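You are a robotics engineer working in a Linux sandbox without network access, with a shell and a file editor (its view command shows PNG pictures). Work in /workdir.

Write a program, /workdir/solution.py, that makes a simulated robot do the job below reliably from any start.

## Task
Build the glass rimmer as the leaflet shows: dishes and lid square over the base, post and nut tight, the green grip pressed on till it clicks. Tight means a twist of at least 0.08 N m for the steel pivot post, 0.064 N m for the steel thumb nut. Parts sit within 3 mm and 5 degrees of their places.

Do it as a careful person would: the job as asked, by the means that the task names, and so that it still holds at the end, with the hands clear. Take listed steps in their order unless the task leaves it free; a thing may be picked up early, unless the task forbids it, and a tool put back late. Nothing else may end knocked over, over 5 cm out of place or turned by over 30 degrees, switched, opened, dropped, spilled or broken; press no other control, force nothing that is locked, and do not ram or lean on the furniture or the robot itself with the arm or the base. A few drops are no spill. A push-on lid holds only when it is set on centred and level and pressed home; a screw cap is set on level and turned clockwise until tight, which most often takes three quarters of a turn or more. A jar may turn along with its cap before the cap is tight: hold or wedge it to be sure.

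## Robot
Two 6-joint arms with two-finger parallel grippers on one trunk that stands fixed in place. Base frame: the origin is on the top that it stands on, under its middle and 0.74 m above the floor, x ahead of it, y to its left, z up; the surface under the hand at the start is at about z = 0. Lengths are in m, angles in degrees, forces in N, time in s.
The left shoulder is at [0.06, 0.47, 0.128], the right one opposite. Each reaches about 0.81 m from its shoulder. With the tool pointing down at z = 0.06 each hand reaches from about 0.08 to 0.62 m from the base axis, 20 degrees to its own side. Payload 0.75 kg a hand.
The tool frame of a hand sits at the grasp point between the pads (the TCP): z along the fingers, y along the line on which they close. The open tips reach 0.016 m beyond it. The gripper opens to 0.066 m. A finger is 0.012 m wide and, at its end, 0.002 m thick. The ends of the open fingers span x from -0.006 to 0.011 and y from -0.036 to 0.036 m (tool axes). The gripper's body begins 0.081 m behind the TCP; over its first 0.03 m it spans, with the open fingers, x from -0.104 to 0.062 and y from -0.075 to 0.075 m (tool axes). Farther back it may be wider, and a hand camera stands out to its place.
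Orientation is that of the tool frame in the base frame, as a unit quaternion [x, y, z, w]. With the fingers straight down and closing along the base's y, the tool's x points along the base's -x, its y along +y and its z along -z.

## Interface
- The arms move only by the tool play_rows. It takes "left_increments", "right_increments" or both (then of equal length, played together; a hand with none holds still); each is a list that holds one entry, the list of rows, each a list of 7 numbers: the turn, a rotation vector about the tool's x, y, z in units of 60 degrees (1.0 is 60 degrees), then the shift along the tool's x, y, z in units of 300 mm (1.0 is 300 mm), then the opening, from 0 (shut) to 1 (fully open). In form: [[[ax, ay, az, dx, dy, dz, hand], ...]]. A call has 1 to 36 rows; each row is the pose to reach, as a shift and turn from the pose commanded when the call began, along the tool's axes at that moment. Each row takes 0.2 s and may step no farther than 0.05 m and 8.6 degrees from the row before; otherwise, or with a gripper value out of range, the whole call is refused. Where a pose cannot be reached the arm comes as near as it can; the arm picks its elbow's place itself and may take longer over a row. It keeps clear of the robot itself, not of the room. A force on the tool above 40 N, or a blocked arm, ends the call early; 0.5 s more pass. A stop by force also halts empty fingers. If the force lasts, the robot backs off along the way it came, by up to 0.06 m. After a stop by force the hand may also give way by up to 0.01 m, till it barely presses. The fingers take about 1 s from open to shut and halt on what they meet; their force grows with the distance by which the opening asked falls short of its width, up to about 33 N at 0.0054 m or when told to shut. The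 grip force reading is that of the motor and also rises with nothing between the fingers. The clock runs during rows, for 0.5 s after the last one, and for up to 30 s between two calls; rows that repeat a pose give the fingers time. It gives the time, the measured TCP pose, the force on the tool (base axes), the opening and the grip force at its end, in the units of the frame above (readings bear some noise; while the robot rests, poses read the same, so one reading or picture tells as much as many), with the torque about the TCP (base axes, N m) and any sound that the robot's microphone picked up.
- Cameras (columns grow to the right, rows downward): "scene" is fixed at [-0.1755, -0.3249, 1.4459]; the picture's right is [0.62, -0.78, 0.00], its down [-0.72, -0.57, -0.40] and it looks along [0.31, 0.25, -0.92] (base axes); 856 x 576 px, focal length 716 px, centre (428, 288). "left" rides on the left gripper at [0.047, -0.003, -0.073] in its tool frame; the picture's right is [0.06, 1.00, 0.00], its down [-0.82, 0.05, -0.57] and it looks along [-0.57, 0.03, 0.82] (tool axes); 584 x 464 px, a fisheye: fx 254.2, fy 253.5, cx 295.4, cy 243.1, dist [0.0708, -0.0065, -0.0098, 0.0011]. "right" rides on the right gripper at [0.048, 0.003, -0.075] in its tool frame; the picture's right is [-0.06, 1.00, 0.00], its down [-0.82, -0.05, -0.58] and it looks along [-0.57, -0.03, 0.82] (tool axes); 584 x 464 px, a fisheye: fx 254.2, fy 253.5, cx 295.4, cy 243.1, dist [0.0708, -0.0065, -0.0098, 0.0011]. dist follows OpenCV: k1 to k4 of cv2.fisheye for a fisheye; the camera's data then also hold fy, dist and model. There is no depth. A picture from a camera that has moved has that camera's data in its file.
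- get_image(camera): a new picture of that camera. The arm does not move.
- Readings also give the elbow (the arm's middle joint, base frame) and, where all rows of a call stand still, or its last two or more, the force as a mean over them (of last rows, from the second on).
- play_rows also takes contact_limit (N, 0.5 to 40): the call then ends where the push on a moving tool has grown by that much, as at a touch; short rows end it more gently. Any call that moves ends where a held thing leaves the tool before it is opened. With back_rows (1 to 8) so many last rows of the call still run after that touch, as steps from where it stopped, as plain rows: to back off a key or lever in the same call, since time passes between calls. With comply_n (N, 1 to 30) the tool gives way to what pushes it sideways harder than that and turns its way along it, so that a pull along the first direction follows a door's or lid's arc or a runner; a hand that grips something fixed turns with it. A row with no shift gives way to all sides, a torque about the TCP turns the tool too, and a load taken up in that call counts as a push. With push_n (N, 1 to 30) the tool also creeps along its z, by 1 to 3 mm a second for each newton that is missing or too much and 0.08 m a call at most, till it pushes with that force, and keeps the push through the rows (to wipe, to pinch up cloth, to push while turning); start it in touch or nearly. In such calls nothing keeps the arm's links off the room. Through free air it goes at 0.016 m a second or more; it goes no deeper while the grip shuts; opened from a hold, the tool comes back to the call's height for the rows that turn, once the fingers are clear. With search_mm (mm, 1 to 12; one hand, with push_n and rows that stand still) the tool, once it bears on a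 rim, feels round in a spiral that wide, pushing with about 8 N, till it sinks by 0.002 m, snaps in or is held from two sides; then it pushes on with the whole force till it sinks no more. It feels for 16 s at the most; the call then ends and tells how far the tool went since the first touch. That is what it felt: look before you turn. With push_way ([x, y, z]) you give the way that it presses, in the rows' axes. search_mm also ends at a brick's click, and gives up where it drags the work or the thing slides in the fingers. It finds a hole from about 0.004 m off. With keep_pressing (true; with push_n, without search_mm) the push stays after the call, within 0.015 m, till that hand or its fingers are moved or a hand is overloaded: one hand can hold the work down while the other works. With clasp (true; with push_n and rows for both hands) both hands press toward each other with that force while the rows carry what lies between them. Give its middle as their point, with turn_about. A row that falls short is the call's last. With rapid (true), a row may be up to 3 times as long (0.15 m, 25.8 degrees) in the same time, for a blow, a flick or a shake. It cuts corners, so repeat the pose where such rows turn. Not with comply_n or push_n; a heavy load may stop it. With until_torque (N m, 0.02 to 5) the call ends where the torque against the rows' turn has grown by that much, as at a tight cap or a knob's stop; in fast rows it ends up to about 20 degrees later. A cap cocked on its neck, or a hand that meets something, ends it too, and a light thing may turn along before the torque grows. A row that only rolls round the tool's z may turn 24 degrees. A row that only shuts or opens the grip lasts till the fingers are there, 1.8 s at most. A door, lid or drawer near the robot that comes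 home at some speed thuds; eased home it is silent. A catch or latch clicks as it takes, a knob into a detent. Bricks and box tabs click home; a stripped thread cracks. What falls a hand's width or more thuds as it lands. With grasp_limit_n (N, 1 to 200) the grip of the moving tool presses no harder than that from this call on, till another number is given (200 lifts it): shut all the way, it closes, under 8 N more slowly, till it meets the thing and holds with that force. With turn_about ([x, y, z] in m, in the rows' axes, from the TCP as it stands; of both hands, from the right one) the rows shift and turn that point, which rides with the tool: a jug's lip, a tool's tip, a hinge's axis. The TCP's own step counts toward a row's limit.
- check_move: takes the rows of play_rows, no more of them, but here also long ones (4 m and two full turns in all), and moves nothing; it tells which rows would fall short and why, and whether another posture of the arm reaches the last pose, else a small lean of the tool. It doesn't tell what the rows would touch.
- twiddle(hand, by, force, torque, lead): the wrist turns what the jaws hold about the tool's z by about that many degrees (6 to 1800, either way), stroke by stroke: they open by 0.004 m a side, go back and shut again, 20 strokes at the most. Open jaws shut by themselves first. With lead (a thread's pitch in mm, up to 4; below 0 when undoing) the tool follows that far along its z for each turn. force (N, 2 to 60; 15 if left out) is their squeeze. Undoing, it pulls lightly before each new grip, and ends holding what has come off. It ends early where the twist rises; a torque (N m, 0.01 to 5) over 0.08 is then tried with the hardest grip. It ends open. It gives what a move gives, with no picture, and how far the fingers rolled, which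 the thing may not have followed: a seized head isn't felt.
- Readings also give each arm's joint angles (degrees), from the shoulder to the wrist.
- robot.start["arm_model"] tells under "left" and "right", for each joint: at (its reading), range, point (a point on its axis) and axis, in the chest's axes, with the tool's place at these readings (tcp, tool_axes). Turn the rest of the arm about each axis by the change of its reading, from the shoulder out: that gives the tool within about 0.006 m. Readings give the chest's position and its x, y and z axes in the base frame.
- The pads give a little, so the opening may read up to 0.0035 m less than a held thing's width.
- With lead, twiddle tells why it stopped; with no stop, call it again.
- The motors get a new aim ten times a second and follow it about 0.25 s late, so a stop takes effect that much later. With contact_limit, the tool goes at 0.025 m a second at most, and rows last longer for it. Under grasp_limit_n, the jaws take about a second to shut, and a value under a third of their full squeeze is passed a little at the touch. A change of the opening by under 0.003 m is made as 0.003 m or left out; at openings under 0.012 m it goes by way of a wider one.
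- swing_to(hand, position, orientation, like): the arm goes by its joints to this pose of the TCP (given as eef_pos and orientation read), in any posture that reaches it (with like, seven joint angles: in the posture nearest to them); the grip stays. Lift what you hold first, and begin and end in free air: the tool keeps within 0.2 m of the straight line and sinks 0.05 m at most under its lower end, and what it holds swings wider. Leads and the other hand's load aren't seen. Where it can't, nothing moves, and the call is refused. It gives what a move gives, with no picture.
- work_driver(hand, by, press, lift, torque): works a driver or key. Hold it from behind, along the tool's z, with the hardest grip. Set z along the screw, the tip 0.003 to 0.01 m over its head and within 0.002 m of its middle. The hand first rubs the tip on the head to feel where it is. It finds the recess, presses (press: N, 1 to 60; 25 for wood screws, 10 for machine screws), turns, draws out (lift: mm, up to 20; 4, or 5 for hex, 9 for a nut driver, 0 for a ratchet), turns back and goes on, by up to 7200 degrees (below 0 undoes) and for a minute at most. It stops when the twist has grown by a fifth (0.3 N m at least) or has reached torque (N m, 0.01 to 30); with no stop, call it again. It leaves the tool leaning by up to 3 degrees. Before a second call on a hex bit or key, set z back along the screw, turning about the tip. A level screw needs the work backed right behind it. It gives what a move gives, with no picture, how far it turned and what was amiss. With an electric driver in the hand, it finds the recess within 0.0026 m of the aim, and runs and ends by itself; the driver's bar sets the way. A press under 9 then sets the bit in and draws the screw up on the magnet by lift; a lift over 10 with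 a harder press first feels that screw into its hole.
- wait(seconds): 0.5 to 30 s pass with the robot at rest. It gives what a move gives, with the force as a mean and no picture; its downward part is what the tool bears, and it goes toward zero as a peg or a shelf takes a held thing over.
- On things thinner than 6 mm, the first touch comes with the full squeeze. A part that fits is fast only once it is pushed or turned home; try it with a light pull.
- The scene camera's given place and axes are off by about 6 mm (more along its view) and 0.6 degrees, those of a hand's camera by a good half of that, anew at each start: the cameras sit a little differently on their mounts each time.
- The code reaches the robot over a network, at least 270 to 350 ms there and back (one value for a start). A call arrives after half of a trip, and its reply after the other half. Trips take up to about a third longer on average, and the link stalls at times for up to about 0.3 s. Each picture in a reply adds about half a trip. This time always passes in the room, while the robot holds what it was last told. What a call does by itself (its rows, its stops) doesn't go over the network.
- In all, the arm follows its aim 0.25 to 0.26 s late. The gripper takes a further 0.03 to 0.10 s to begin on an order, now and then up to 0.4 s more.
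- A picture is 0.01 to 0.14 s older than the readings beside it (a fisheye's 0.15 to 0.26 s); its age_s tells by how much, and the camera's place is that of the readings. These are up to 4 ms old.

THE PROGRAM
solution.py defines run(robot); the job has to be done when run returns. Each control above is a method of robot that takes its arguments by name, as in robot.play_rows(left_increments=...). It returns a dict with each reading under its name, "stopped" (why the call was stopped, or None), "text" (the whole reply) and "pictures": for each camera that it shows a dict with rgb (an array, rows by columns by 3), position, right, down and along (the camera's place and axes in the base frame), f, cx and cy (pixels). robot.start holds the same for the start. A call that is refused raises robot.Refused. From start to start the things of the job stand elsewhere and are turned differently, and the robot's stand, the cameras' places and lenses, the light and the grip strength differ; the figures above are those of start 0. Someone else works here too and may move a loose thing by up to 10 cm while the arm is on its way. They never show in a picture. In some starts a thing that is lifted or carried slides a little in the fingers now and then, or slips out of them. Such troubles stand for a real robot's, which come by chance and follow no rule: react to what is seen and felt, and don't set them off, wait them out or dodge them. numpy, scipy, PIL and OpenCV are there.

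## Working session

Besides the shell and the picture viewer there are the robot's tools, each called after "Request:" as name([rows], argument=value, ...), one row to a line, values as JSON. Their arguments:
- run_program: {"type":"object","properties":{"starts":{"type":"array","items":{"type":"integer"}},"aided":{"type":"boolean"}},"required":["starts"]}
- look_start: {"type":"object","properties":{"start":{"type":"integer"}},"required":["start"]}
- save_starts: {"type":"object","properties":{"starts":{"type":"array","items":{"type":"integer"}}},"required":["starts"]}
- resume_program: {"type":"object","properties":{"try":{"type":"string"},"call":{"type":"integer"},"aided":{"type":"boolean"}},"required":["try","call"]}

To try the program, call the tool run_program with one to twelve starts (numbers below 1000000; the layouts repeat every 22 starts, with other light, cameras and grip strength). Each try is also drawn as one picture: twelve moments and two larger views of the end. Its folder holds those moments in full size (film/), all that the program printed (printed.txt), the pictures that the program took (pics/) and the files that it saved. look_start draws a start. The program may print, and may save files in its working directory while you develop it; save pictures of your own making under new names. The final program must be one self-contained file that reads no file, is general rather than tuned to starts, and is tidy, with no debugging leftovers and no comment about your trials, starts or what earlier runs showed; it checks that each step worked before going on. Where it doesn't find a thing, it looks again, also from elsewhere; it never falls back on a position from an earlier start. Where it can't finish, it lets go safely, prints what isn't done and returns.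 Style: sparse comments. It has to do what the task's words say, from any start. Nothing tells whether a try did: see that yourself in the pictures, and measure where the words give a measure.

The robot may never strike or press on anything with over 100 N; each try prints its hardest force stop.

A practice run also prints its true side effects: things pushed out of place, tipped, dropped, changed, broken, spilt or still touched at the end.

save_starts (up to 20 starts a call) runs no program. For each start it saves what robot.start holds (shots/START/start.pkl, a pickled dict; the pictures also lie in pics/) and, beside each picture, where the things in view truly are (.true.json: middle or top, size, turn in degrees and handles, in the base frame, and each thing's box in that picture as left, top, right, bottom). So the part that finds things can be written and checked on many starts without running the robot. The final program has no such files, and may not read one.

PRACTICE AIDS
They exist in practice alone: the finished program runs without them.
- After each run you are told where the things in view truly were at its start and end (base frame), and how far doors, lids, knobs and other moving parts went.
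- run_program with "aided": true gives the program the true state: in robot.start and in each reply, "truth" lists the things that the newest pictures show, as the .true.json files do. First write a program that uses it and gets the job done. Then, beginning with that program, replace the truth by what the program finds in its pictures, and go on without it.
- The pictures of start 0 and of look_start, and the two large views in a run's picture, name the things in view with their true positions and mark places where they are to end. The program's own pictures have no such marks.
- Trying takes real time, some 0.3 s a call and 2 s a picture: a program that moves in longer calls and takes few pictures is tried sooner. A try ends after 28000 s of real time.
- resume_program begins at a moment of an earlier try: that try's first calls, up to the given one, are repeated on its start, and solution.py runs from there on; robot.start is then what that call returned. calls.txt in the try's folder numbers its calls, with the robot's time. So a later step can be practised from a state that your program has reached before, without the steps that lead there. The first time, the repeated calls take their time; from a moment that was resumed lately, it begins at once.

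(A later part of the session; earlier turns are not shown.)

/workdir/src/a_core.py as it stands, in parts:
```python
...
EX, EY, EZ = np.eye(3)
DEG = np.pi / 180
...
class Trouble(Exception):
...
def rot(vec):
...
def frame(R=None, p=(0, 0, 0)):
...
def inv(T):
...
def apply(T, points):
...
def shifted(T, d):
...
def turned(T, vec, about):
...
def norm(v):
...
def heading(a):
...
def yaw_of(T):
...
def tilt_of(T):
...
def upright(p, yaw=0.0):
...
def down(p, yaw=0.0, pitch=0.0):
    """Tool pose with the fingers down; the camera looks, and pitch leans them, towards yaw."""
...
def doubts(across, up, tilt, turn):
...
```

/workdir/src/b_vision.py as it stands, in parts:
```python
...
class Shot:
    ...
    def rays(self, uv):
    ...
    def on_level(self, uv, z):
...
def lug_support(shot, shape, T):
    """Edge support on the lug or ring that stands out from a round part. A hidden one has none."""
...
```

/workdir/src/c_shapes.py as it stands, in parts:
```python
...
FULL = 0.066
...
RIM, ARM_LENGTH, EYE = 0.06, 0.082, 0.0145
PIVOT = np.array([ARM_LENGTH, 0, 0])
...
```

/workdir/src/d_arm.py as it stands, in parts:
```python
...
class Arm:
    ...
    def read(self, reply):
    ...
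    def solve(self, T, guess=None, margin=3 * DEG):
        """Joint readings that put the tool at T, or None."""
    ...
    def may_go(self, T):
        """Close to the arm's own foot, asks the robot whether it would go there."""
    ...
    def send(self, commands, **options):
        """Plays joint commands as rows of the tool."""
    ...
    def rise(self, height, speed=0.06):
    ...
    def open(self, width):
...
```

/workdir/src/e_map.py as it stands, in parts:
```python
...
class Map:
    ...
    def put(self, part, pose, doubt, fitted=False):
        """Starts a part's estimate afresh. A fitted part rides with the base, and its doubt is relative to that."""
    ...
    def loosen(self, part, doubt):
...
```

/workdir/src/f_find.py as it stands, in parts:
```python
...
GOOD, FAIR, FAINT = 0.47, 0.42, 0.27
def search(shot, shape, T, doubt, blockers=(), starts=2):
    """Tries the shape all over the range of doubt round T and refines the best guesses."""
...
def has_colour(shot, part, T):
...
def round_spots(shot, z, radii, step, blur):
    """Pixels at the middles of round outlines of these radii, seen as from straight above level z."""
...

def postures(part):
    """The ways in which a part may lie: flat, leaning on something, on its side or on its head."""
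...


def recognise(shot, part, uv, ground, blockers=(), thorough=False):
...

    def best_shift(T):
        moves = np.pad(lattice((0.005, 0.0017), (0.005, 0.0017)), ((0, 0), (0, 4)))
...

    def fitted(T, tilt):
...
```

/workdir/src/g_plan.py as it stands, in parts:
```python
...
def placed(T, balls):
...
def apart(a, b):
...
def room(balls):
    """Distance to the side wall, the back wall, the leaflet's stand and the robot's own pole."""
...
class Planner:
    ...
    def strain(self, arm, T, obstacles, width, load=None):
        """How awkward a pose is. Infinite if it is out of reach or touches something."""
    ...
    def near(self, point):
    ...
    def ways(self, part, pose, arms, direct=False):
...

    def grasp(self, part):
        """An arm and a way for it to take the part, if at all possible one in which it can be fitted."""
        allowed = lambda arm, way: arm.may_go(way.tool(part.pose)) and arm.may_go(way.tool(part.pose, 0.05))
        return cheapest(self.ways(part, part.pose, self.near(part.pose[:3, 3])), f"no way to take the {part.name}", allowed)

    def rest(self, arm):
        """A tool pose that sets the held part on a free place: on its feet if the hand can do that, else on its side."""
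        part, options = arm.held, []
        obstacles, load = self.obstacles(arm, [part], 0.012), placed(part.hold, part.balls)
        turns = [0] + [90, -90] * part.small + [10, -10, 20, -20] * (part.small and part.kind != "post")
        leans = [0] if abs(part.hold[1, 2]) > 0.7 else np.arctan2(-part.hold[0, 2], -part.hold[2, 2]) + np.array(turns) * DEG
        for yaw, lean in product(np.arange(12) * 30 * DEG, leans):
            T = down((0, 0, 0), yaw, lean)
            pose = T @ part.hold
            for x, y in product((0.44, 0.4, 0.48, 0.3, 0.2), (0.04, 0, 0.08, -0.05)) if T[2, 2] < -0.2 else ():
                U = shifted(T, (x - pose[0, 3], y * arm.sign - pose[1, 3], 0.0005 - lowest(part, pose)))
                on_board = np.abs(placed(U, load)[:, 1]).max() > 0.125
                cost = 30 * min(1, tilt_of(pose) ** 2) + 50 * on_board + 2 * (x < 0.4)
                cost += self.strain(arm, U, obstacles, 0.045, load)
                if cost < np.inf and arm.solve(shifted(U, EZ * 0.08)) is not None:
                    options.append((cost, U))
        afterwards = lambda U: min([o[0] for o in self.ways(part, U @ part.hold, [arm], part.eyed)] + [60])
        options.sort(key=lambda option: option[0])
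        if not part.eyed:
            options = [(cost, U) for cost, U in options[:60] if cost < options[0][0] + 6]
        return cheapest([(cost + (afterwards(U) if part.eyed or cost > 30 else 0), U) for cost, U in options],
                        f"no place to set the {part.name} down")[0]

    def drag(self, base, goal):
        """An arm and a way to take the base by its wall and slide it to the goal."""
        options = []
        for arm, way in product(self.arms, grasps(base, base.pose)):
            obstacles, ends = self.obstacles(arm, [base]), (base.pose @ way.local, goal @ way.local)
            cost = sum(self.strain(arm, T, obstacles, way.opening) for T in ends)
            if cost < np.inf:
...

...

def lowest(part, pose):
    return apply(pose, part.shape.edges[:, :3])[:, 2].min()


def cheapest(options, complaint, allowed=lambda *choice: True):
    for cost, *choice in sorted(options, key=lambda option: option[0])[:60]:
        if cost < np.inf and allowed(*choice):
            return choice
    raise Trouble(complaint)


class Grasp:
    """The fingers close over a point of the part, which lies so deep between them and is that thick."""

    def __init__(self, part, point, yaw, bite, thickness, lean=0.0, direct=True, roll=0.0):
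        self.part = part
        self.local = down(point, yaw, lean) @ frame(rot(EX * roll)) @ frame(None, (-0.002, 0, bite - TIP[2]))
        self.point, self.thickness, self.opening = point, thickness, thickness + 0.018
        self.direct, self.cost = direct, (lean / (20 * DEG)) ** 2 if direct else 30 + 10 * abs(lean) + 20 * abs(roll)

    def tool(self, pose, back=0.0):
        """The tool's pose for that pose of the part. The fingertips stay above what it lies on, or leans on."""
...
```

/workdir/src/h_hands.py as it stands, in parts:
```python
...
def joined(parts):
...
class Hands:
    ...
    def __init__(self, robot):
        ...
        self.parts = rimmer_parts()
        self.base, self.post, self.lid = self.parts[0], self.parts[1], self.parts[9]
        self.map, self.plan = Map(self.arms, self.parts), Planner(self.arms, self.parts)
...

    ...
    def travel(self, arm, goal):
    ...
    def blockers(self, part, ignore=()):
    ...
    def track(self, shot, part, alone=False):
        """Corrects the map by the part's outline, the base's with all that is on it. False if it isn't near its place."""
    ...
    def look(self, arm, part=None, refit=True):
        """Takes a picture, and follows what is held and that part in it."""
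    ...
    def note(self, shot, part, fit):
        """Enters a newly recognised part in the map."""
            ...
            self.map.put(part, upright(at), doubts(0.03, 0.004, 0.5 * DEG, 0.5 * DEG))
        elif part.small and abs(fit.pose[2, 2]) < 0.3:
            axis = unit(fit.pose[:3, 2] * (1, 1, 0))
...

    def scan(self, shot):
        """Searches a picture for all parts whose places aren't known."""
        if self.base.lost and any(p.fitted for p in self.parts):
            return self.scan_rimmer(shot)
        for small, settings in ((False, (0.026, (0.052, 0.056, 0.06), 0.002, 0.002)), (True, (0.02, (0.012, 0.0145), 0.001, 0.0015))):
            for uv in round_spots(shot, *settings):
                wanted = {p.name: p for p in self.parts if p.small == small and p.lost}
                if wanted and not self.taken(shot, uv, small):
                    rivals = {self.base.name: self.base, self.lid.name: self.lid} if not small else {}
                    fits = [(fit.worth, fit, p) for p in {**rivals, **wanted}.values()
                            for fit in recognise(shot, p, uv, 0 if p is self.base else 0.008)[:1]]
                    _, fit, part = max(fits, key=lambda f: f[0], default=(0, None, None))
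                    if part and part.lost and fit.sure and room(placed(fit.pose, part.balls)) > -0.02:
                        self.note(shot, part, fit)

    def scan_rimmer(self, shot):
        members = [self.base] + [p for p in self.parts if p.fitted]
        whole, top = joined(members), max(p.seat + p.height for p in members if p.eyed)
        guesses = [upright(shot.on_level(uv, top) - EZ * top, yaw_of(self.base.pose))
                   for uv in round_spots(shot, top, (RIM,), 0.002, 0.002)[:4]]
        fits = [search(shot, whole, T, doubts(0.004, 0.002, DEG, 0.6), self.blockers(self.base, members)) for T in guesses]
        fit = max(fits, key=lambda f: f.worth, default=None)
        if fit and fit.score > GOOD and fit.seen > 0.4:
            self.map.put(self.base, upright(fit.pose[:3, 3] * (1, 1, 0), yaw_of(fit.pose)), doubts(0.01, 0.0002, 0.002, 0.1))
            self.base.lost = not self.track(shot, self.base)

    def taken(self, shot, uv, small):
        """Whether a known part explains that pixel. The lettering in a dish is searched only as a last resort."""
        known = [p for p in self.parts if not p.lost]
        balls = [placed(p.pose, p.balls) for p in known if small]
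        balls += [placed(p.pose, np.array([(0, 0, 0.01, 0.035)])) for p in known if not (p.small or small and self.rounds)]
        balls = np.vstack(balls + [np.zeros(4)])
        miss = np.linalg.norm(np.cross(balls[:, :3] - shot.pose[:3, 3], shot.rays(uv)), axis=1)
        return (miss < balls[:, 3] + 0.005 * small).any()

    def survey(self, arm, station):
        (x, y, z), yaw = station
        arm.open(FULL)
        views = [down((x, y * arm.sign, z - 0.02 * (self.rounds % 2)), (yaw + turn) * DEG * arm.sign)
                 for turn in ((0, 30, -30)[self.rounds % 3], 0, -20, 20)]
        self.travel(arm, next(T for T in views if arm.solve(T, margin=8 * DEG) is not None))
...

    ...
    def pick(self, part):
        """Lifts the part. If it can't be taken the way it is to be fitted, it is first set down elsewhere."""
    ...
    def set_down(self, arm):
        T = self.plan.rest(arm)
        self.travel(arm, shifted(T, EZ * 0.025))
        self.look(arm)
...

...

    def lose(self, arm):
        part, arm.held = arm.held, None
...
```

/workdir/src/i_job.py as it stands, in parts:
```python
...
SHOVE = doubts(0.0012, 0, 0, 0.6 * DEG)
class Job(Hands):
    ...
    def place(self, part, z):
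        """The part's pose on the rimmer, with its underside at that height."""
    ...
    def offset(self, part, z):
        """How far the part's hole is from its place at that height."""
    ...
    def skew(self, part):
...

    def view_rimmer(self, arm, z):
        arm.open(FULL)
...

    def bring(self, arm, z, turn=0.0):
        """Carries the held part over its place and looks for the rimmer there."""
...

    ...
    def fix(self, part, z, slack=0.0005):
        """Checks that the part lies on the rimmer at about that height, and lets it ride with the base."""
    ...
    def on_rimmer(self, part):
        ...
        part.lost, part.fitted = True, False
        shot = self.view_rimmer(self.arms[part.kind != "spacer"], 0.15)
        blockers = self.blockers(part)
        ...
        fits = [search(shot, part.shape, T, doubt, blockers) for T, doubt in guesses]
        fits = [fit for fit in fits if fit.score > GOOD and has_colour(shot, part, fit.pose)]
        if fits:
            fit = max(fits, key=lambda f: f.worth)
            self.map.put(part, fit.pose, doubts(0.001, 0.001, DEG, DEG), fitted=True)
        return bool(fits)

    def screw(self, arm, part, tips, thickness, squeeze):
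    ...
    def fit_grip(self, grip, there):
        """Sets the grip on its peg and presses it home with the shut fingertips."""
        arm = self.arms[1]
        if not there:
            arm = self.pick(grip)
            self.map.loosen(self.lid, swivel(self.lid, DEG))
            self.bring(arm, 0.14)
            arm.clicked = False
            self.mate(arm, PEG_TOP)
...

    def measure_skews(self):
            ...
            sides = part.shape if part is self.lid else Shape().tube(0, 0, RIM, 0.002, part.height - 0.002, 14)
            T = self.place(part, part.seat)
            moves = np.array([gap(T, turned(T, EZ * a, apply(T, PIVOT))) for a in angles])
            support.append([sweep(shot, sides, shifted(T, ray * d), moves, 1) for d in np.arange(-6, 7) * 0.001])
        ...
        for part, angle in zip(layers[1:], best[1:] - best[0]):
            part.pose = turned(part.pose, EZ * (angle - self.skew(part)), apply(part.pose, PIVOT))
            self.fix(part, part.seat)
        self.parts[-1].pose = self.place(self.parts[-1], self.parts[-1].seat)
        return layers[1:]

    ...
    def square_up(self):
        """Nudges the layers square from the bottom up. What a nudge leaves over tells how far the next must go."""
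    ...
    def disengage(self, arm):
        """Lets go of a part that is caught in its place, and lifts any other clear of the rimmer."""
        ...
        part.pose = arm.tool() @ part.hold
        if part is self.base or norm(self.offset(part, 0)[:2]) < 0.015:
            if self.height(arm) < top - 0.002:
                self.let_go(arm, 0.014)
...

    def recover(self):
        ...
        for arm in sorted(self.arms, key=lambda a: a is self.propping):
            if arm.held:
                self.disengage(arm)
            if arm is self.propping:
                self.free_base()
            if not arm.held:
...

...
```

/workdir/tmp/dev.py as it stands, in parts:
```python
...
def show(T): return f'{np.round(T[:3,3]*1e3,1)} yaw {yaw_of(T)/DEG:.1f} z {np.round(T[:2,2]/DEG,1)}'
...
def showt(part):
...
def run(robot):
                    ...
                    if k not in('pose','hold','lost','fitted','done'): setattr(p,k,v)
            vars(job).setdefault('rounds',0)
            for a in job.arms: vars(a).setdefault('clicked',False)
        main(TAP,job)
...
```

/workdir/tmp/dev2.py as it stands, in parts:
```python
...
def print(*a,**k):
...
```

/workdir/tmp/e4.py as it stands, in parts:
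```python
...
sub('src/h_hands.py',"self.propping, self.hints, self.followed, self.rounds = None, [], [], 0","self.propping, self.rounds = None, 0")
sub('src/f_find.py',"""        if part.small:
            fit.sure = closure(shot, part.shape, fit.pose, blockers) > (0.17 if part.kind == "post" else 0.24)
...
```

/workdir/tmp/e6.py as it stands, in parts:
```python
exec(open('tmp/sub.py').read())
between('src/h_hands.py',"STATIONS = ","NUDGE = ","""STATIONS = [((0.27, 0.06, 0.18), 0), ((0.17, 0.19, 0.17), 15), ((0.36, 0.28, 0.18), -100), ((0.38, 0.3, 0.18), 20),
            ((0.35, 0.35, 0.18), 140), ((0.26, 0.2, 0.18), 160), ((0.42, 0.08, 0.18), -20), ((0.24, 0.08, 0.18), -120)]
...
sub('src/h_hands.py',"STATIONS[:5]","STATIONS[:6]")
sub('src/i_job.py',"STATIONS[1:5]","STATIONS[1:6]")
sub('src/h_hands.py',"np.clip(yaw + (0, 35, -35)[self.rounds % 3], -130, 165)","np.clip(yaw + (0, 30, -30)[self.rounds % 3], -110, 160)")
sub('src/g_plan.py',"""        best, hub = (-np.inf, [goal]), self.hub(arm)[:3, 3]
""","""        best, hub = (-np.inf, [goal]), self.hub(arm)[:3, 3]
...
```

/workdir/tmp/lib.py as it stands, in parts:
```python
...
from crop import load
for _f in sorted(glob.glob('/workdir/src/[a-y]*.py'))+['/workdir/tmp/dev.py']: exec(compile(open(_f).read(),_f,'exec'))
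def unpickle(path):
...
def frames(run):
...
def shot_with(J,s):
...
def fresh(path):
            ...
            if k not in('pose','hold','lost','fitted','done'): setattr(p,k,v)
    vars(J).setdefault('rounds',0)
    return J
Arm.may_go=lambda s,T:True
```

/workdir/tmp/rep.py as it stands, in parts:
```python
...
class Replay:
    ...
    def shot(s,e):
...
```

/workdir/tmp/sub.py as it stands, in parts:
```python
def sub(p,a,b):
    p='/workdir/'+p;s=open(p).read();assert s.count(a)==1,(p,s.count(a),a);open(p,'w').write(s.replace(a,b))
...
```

```bash
cd /workdir && python - <<'E'
exec(open('tmp/sub.py').read())
between('src/g_plan.py',"    def grasp(self, part):","    def drag(",'''    def grasp(self, part):
        """An arm and a way for it to take the part, if at all possible one in which it can be fitted."""
        allowed = lambda arm, way: arm.may_go(way.tool(part.pose)) and arm.may_go(way.tool(part.pose, 0.05))
        options, complaint = self.ways(part, part.pose, self.near(part.pose[:3, 3])), f"no way to take the {part.name}"
        choice = cheapest(options, complaint, allowed)
        if choice[1].direct or not part.eyed:
            return choice
        then = lambda arm, way: min([cost for cost, _ in self.rests(arm, part, inv(way.local))] + [200])
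        return cheapest([(cost + then(arm, way), arm, way) for cost, arm, way in options[::1 + len(options) // 15] if not way.direct],
                        complaint, allowed)

    def rests(self, arm, part, hold):
        """Tool poses that set the part on a free place: on its feet if the hand can do that, else on its side."""
        obstacles, load, options = self.obstacles(arm, [part], 0.012), placed(hold, part.balls), []
        turns = [0] + [90, -90] * part.small + [10, -10, 20, -20] * (part.small and part.kind != "post")
        leans = [0] if abs(hold[1, 2]) > 0.7 else np.arctan2(-hold[0, 2], -hold[2, 2]) + np.array(turns) * DEG
        for yaw, lean in product(np.arange(12) * 30 * DEG, leans):
            T = down((0, 0, 0), yaw, lean)
            pose = T @ hold
            for x, y in product((0.44, 0.4, 0.48, 0.3, 0.2), (0.04, 0, 0.07, -0.05)) if T[2, 2] < -0.2 else ():
                U = shifted(T, (x - pose[0, 3], y * arm.sign - pose[1, 3], 0.0005 - lowest(part, pose)))
                if apart(placed(U, load), obstacles) > 0:
                    on_board = np.abs(placed(U, load)[:, 1]).max() > 0.125
                    cost = 30 * min(1, tilt_of(pose) ** 2) + 50 * on_board + 2 * (x < 0.4)
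                    cost += self.strain(arm, U, obstacles, 0.045, load)
                    if cost < np.inf and arm.solve(shifted(U, EZ * 0.08)) is not None:
                        options.append((cost, U))
        afterwards = lambda U: min([o[0] for o in self.ways(part, U @ hold, [arm], part.eyed)] + [60])
        options.sort(key=lambda option: option[0])
        if not part.eyed:
            options = [(cost, U) for cost, U in options[:60] if cost < options[0][0] + 6]
        return [(cost + (afterwards(U) if part.eyed or cost > 30 else 0), U) for cost, U in options]

''')
sub('src/h_hands.py',"        T = self.plan.rest(arm)\n","""        T, = cheapest(self.plan.rests(arm, arm.held, arm.held.hold), f"no place to set the {arm.held.name} down")\n""")
E
cat > tmp/t11.py <<'E'
exec(open('/workdir/tmp/lib.py').read())
for f,k in (('040_start101/ck_dish_1367',7),('040_start101/ck_dish_790',7),('040_start101/ck_dish_564',3),('040_start98/ck_dish_483',3),('040_start94/ck_dish_450',7)):
    J=fresh(f);p=J.parts[k];t=time.time()
    arm,way=J.plan.grasp(p);t1=time.time()-t
    o=J.plan.rests(arm,p,inv(way.local));c,U=min(o,key=lambda o:o[0])
    print(f,show(p.pose),arm.side,way.direct,f'{t1:.1f}s',np.round(arm.solve(way.tool(p.pose))/DEG),'->',round(c,1),show(U@inv(way.local)),np.round(arm.solve(U)/DEG))
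E
python tmp/t11.py
```

```text
040_start101/ck_dish_1367 [436.2  39.    5.4] yaw 13.0 z [ 1.9 -3.2] left False 11.4s [  44.   42.   63.    5.   82. -119.] -> 4.6 [440.   70.    0.5] yaw 150.0 z [0. 0.] [50. 53. 44.  5. 86. 23.]
040_start101/ck_dish_790 [296.6 443.2  11.9] yaw 66.6 z [-0.3  4. ] left False 11.6s [   5.   -0.  130.   10.   53. -108.] -> 4.5 [440.   70.    0.5] yaw 150.0 z [0. 0.] [38. 43. 61.  5. 78. 12.]
040_start101/ck_dish_564 [ 153.2 -290.5    7.7] yaw -177.9 z [-4.1 -0.2] right True 0.2s [ 92. -18. 153.  -9.  45.  93.] -> 4.5 [440.  -40.    0.5] yaw -120.0 z [0. 0.] [ 48.  35.  79.  -3.  67. -13.]
040_start98/ck_dish_483 [ 107.9 -284.9    0.5] yaw 93.9 z [-0. -0.] right False 7.9s [  86.   -8.  142.    1.   46. -127.] -> 4.6 [440.  -40.    0.5] yaw -150.0 z [0. 0.] [46. 39. 71.  1. 71. 78.]
040_start94/ck_dish_450 [255.7 454.5   7.8] yaw 84.9 z [-1.1 -0.9] left False 10.7s [  7.  -6. 138.  -4.  49. -90.] -> 4.5 [440.   70.    0.5] yaw 150.0 z [0. 0.] [41. 44. 62. -2. 76.  9.]
```

```bash
cd /workdir && python - <<'E'
exec(open('tmp/sub.py').read())
# --- postures and recognise
between('src/f_find.py',"def postures(part):","    def best_shift(T):",'''def lowest(part, pose):
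    return apply(pose, part.shape.edges[:, :3])[:, 2].min()


def postures(part):
    """The ways in which a part may lie: flat, leaning on something, on its side or on its head."""
    leans = [(28, 8), (52, 10), (88, 12)] if part.small else [(13, 8), (26, 10)] * (part.pose is not None and part.kind != "base")
    leans = [(92, 24)] + [(68, 24), (110, 24)] * (part.pose is not None) if part.kind == "post" else leans
    leans += [(180, 1)] * (part.kind in ("nut", "grip"))
    return [np.eye(3)] + [rot(heading(2 * np.pi * k / n) * tilt * DEG) for tilt, n in leans for k in range(n)]


def recognise(shot, part, uv, ground, blockers=(), thorough=False):
    """Fits of the part with its middle at about that pixel, the best first."""
    def resting(R):
        T = frame(R, -R @ part.middle)
        lift = part.middle[2] * R[2, 2] + part.radius * norm(R[:2, 2]) if part.eyed else -lowest(part, T)
        return shifted(T, shot.on_level(uv, ground + lift - 0.006 * norm(R[:2, 2])))

''')
between('src/g_plan.py',"def lowest(part, pose):","def cheapest(","")
# --- scanning
between('src/h_hands.py',"    def scan(self, shot):","    def survey(self",'''    def scan(self, shot):
        """Searches a picture for all parts whose places aren't known: on the table, and fallen on the rimmer."""
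        begun = any(p.fitted for p in self.parts)
        if self.base.lost and begun:
            self.scan_rimmer(shot)
        for small in (False, True):
            parts = [p for p in self.parts[begun:] if p.small == small]
            self.scan_level(shot, parts, 0.008, lambda uv: not self.taken(shot, uv, small))
            if self.base.done:
                top = [p for p in self.parts if p.eyed and (p.fitted or p is self.base)][-1]
                ground = top.seat + (0.003 if small else top.height)
                near = lambda point, reach: norm((point - top.pose[:3, 3])[:2]) < reach
                parts = [p for p in parts if p is not self.base and p.pose is not None and (self.rounds or near(p.pose[:3, 3], 0.16))]
                self.scan_level(shot, parts, ground, lambda uv: near(shot.on_level(uv, ground + 0.01), RIM if small else 0.11))

    def scan_level(self, shot, parts, ground, open_to):
        parts = [p for p in parts if p.lost]
        if not parts:
            return
        small = parts[0].small
        sizes = (ground + 0.012, (0.012, 0.0145), 0.001, 0.0015) if small else (ground + 0.018, (0.052, 0.056, 0.06), 0.002, 0.002)
        for uv in round_spots(shot, *sizes):
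            wanted = {p.name: p for p in parts if p.lost}
            if wanted and open_to(uv):
                rivals = {self.base.name: self.base, self.lid.name: self.lid} if not small else {}
                fits = [(fit.worth, fit, p) for p in {**rivals, **wanted}.values()
                        for fit in recognise(shot, p, uv, 0 if p is self.base else ground)[:1]]
                _, fit, part = max(fits, key=lambda f: f[0], default=(0, None, None))
                if part in wanted.values() and fit.sure and room(placed(fit.pose, part.balls)) > -0.02:
                    self.note(shot, part, fit)

    def scan_rimmer(self, shot):
        members = [self.base] + [p for p in self.parts if p.fitted]
        whole, top = joined(members), max(p.seat + p.height for p in members if p.eyed)
        guesses = [upright(shot.on_level(uv, top) - EZ * top, yaw_of(self.base.pose))
                   for uv in round_spots(shot, top, (RIM,), 0.002, 0.002)[:4]]
        fits = [search(shot, whole, T, doubts(0.004, 0.002, DEG, 1), self.blockers(self.base, members)) for T in guesses + [self.base.pose]]
        fits = [fit for fit in fits if fit.score > FAIR + 0.02 and fit.seen > 0.35 and lug_support(shot, whole, fit.pose) > 0.25]
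        if fits:
            pose = max(fits, key=lambda f: f.worth).pose
            self.map.put(self.base, upright(pose[:3, 3] * (1, 1, 0), yaw_of(pose)), doubts(0.01, 0.0002, 0.002, 0.1))
            self.base.lost = not self.track(shot, self.base)

    def taken(self, shot, uv, small):
        """Whether a known part explains that pixel. The lettering in a dish is searched only as a last resort."""
        known = [p for p in self.parts if not p.lost]
        balls = [placed(p.pose, p.beads if self.rounds else p.balls) for p in known if small]
        balls += [placed(p.pose, np.array([(0, 0, 0.01, 0.035)])) for p in known if not (p.small or self.rounds)]
        balls = np.vstack(balls + [np.zeros(4)])
        miss = np.linalg.norm(np.cross(balls[:, :3] - shot.pose[:3, 3], shot.rays(uv)), axis=1)
        return (miss < balls[:, 3] + 0.005 * small).any()

''')
sub('src/h_hands.py',"        elif part.small and abs(fit.pose[2, 2]) < 0.3:","        elif part.small and part is not self.post and abs(fit.pose[2, 2]) < 0.2:")
between('src/h_hands.py',"    def lose(self, arm):",None,'''    def forget(self, arm):
        part, arm.held = arm.held, None
        part.pose, part.lost = arm.tool() @ part.hold, True
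        return part

    def lose(self, arm):
        raise Trouble(f"the {self.forget(arm).name} is no longer in the fingers")
''')
# --- job
sub('src/i_job.py',"""            if arm.held:
                self.disengage(arm)
            if arm is self.propping:""","""            if arm.held:
                arm.send([arm.command] * 4)
                self.disengage(arm)
            if arm is self.propping:""")
sub('src/i_job.py',"""        if part is self.base or norm(self.offset(part, 0)[:2]) < 0.015:
""","""        if arm.width < 0.0005:
            self.forget(arm)
            arm.rise(0.02)
        elif part is self.base or norm(self.offset(part, 0)[:2]) < 0.015:
""")
between('src/i_job.py',"    def view_rimmer(self","    def bring(",'''    def view_rimmer(self, arm, z, check=True):
        arm.open(FULL)
        self.travel(arm, down(np.r_[apply(self.base.pose, PIVOT)[:2], z], yaw_of(self.base.pose) + np.pi))
        self.map.loosen(self.base, SHOVE)
        return self.look(arm, self.base if check else None)

''')
sub('src/i_job.py','''self.view_rimmer(self.arms[part.kind != "spacer"], 0.15)''','''self.view_rimmer(self.arms[part.kind != "spacer"], 0.15 if part.small else 0.17, part.small)''')
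sub('src/i_job.py',"""        fits = [fit for fit in fits if fit.score > GOOD and has_colour(shot, part, fit.pose)]
        if fits:
            fit = max(fits, key=lambda f: f.worth)
            self.map.put(part, fit.pose, doubts(0.001, 0.001, DEG, DEG), fitted=True)
        return bool(fits)
""","""        for fit in sorted(fits, key=lambda f: -f.worth):
            part.pose = fit.pose
            threaded = part.soft or norm(self.offset(part, 0)[:2]) < 0.005
            if fit.score > GOOD and threaded and has_colour(shot, part, fit.pose):
                self.map.put(part, fit.pose, doubts(0.001, 0.001, DEG, DEG), fitted=True)
                return True
        self.scan(shot)
        return False
""")
sub('src/i_job.py',"""        arm = self.arms[1]
        if not there:
            arm = self.pick(grip)
""","""        arm = self.arms[1]
        if not there:
            if any(abs(self.skew(p)) > 5 * DEG for p in self.parts if p.eyed):
                self.square_up()
            arm = self.pick(grip)
""")
sub('src/i_job.py',"""            T = self.place(part, part.seat)
            moves =""","""            T = turned(self.place(part, part.seat), EZ * self.skew(part), apply(self.base.pose, PIVOT))
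            moves =""")
sub('src/i_job.py',"""            part.pose = turned(part.pose, EZ * (angle - self.skew(part)), apply(part.pose, PIVOT))
            self.fix(part, part.seat)
        self.parts[-1].pose = self.place(self.parts[-1], self.parts[-1].seat)
""","""            part.pose = turned(part.pose, EZ * angle, apply(part.pose, PIVOT))
            self.fix(part, part.seat)
        if self.grip.fitted:
            self.grip.pose = self.place(self.grip, self.grip.seat)
""")
sub('src/h_hands.py',"self.base, self.post, self.lid = self.parts[0], self.parts[1], self.parts[9]","self.base, self.post, self.lid, self.grip = (self.parts[i] for i in (0, 1, 9, 11))")
sub('tmp/dev.py',"            vars(job).setdefault('rounds',0)\n","            vars(job).setdefault('rounds',0);job.grip=job.parts[11]\n")
sub('tmp/lib.py',"    vars(J).setdefault('rounds',0)\n","    vars(J).setdefault('rounds',0);J.grip=J.parts[11]\n")
E
cat > tmp/t12.py <<'E'
exec(open('/workdir/tmp/lib.py').read())
class TAP_: truth=None
TAP=TAP_
def test(run,ck,calls,prep):
    st,F=frames(run)
    for n in calls:
        n=min(k for k in F if k>=n)
        J=fresh(f'{run}/{ck}');prep(J);shot=shot_with(J,F[n]);TAP.truth=F[n]['truth'];lost=[p for p in J.parts if p.lost];t=time.time()
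        J.scan(shot)
        print(run,n,shot.arm.side,np.round(shot.arm.tool()[:3,3]*1e3),f'{time.time()-t:.1f}s',[(p.name,show(p.pose),showt(p)) for p in lost if not p.lost])
def p94(J): J.parts[7].pose=shifted(J.base.pose,EZ*.14)
test('040_start94','ck_dish_521',range(522,570,3),p94)
E
python tmp/t12.py
```

```text
040_start94 524 left [380. 299. 176.] 2.5s []
040_start94 526 left [362. 278. 182.] 2.2s []
040_start94 529 left [351. 350. 181.] 2.1s []
040_start94 532 left [258. 202. 181.] 2.3s []
040_start94 535 left [417.  78. 178.] 1.5s []
040_start94 537 left [170. 190. 173.] 1.6s [('red dish', '[293.9  -4.7  74.8] yaw -172.3 z [10.3  3.9]', '[284.   4.  83.] yaw -174.0 tilt 13')]
040_start94 541 left [270.  61. 179.] 3.9s [('red dish', '[288.6   2.9  79.2] yaw -173.2 z [12.4  3.2]', '[284.   4.  83.] yaw -174.0 tilt 13')]
040_start94 544 right [422. -82. 181.] 2.3s []
040_start94 547 right [271. -58. 179.] 3.5s [('red dish', '[288.9   1.5  79.2] yaw -173.6 z [12.6  3.6]', '[284.   4.  83.] yaw -174.0 tilt 13')]
040_start94 549 right [237. -81. 179.] 3.2s [('red dish', '[288.7   2.1  78.8] yaw -173.7 z [12.2  3.7]', '[284.   4.  83.] yaw -174.0 tilt 13')]
040_start94 554 right [ 171. -192.  171.] 2.2s [('red dish', '[298.6  19.9  65.9] yaw -173.2 z [12.2  0.7]', '[284.   4.  83.] yaw -174.0 tilt 13')]
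040_start94 557 left [346. 123. 112.] 2.8s []
040_start94 560 left [367. 124. 109.] 1.0s []
040_start94 562 left [418.  78. 180.] 1.6s []
040_start94 564 left [271.  59. 179.] 3.3s [('red dish', '[288.7   3.1  79. ] yaw -173.1 z [12.4  3.2]', '[284.   4.  83.] yaw -174.0 tilt 13')]
040_start94 567 left [259. 201. 180.] 2.3s []
```

```bash
cd /workdir && wc -l src/*.py && cat build.sh
```

```text
  151 src/a_core.py
  268 src/b_vision.py
  140 src/c_shapes.py
  224 src/d_arm.py
  104 src/e_map.py
  125 src/f_find.py
  237 src/g_plan.py
  325 src/h_hands.py
  456 src/i_job.py
   13 src/z_run.py
 2043 total
#!/bin/bash
# build.sh [checkpoint.pkl|-] [stop index]   (dev build);  build.sh final
cd /workdir
if [ "$1" = final ]; then cat src/*.py > solution.py; else
cat src/[a-y]*.py tmp/dev.py tmp/dev2.py > solution.py
if [ -n "$1" -a "$1" != - ]; then echo "RESUME='$(base64 -w0 $1)'" >> solution.py; else echo "RESUME=None" >> solution.py; fi
echo "STOP=${2:-0}" >> solution.py; fi
python -c "import solution" && echo built
```

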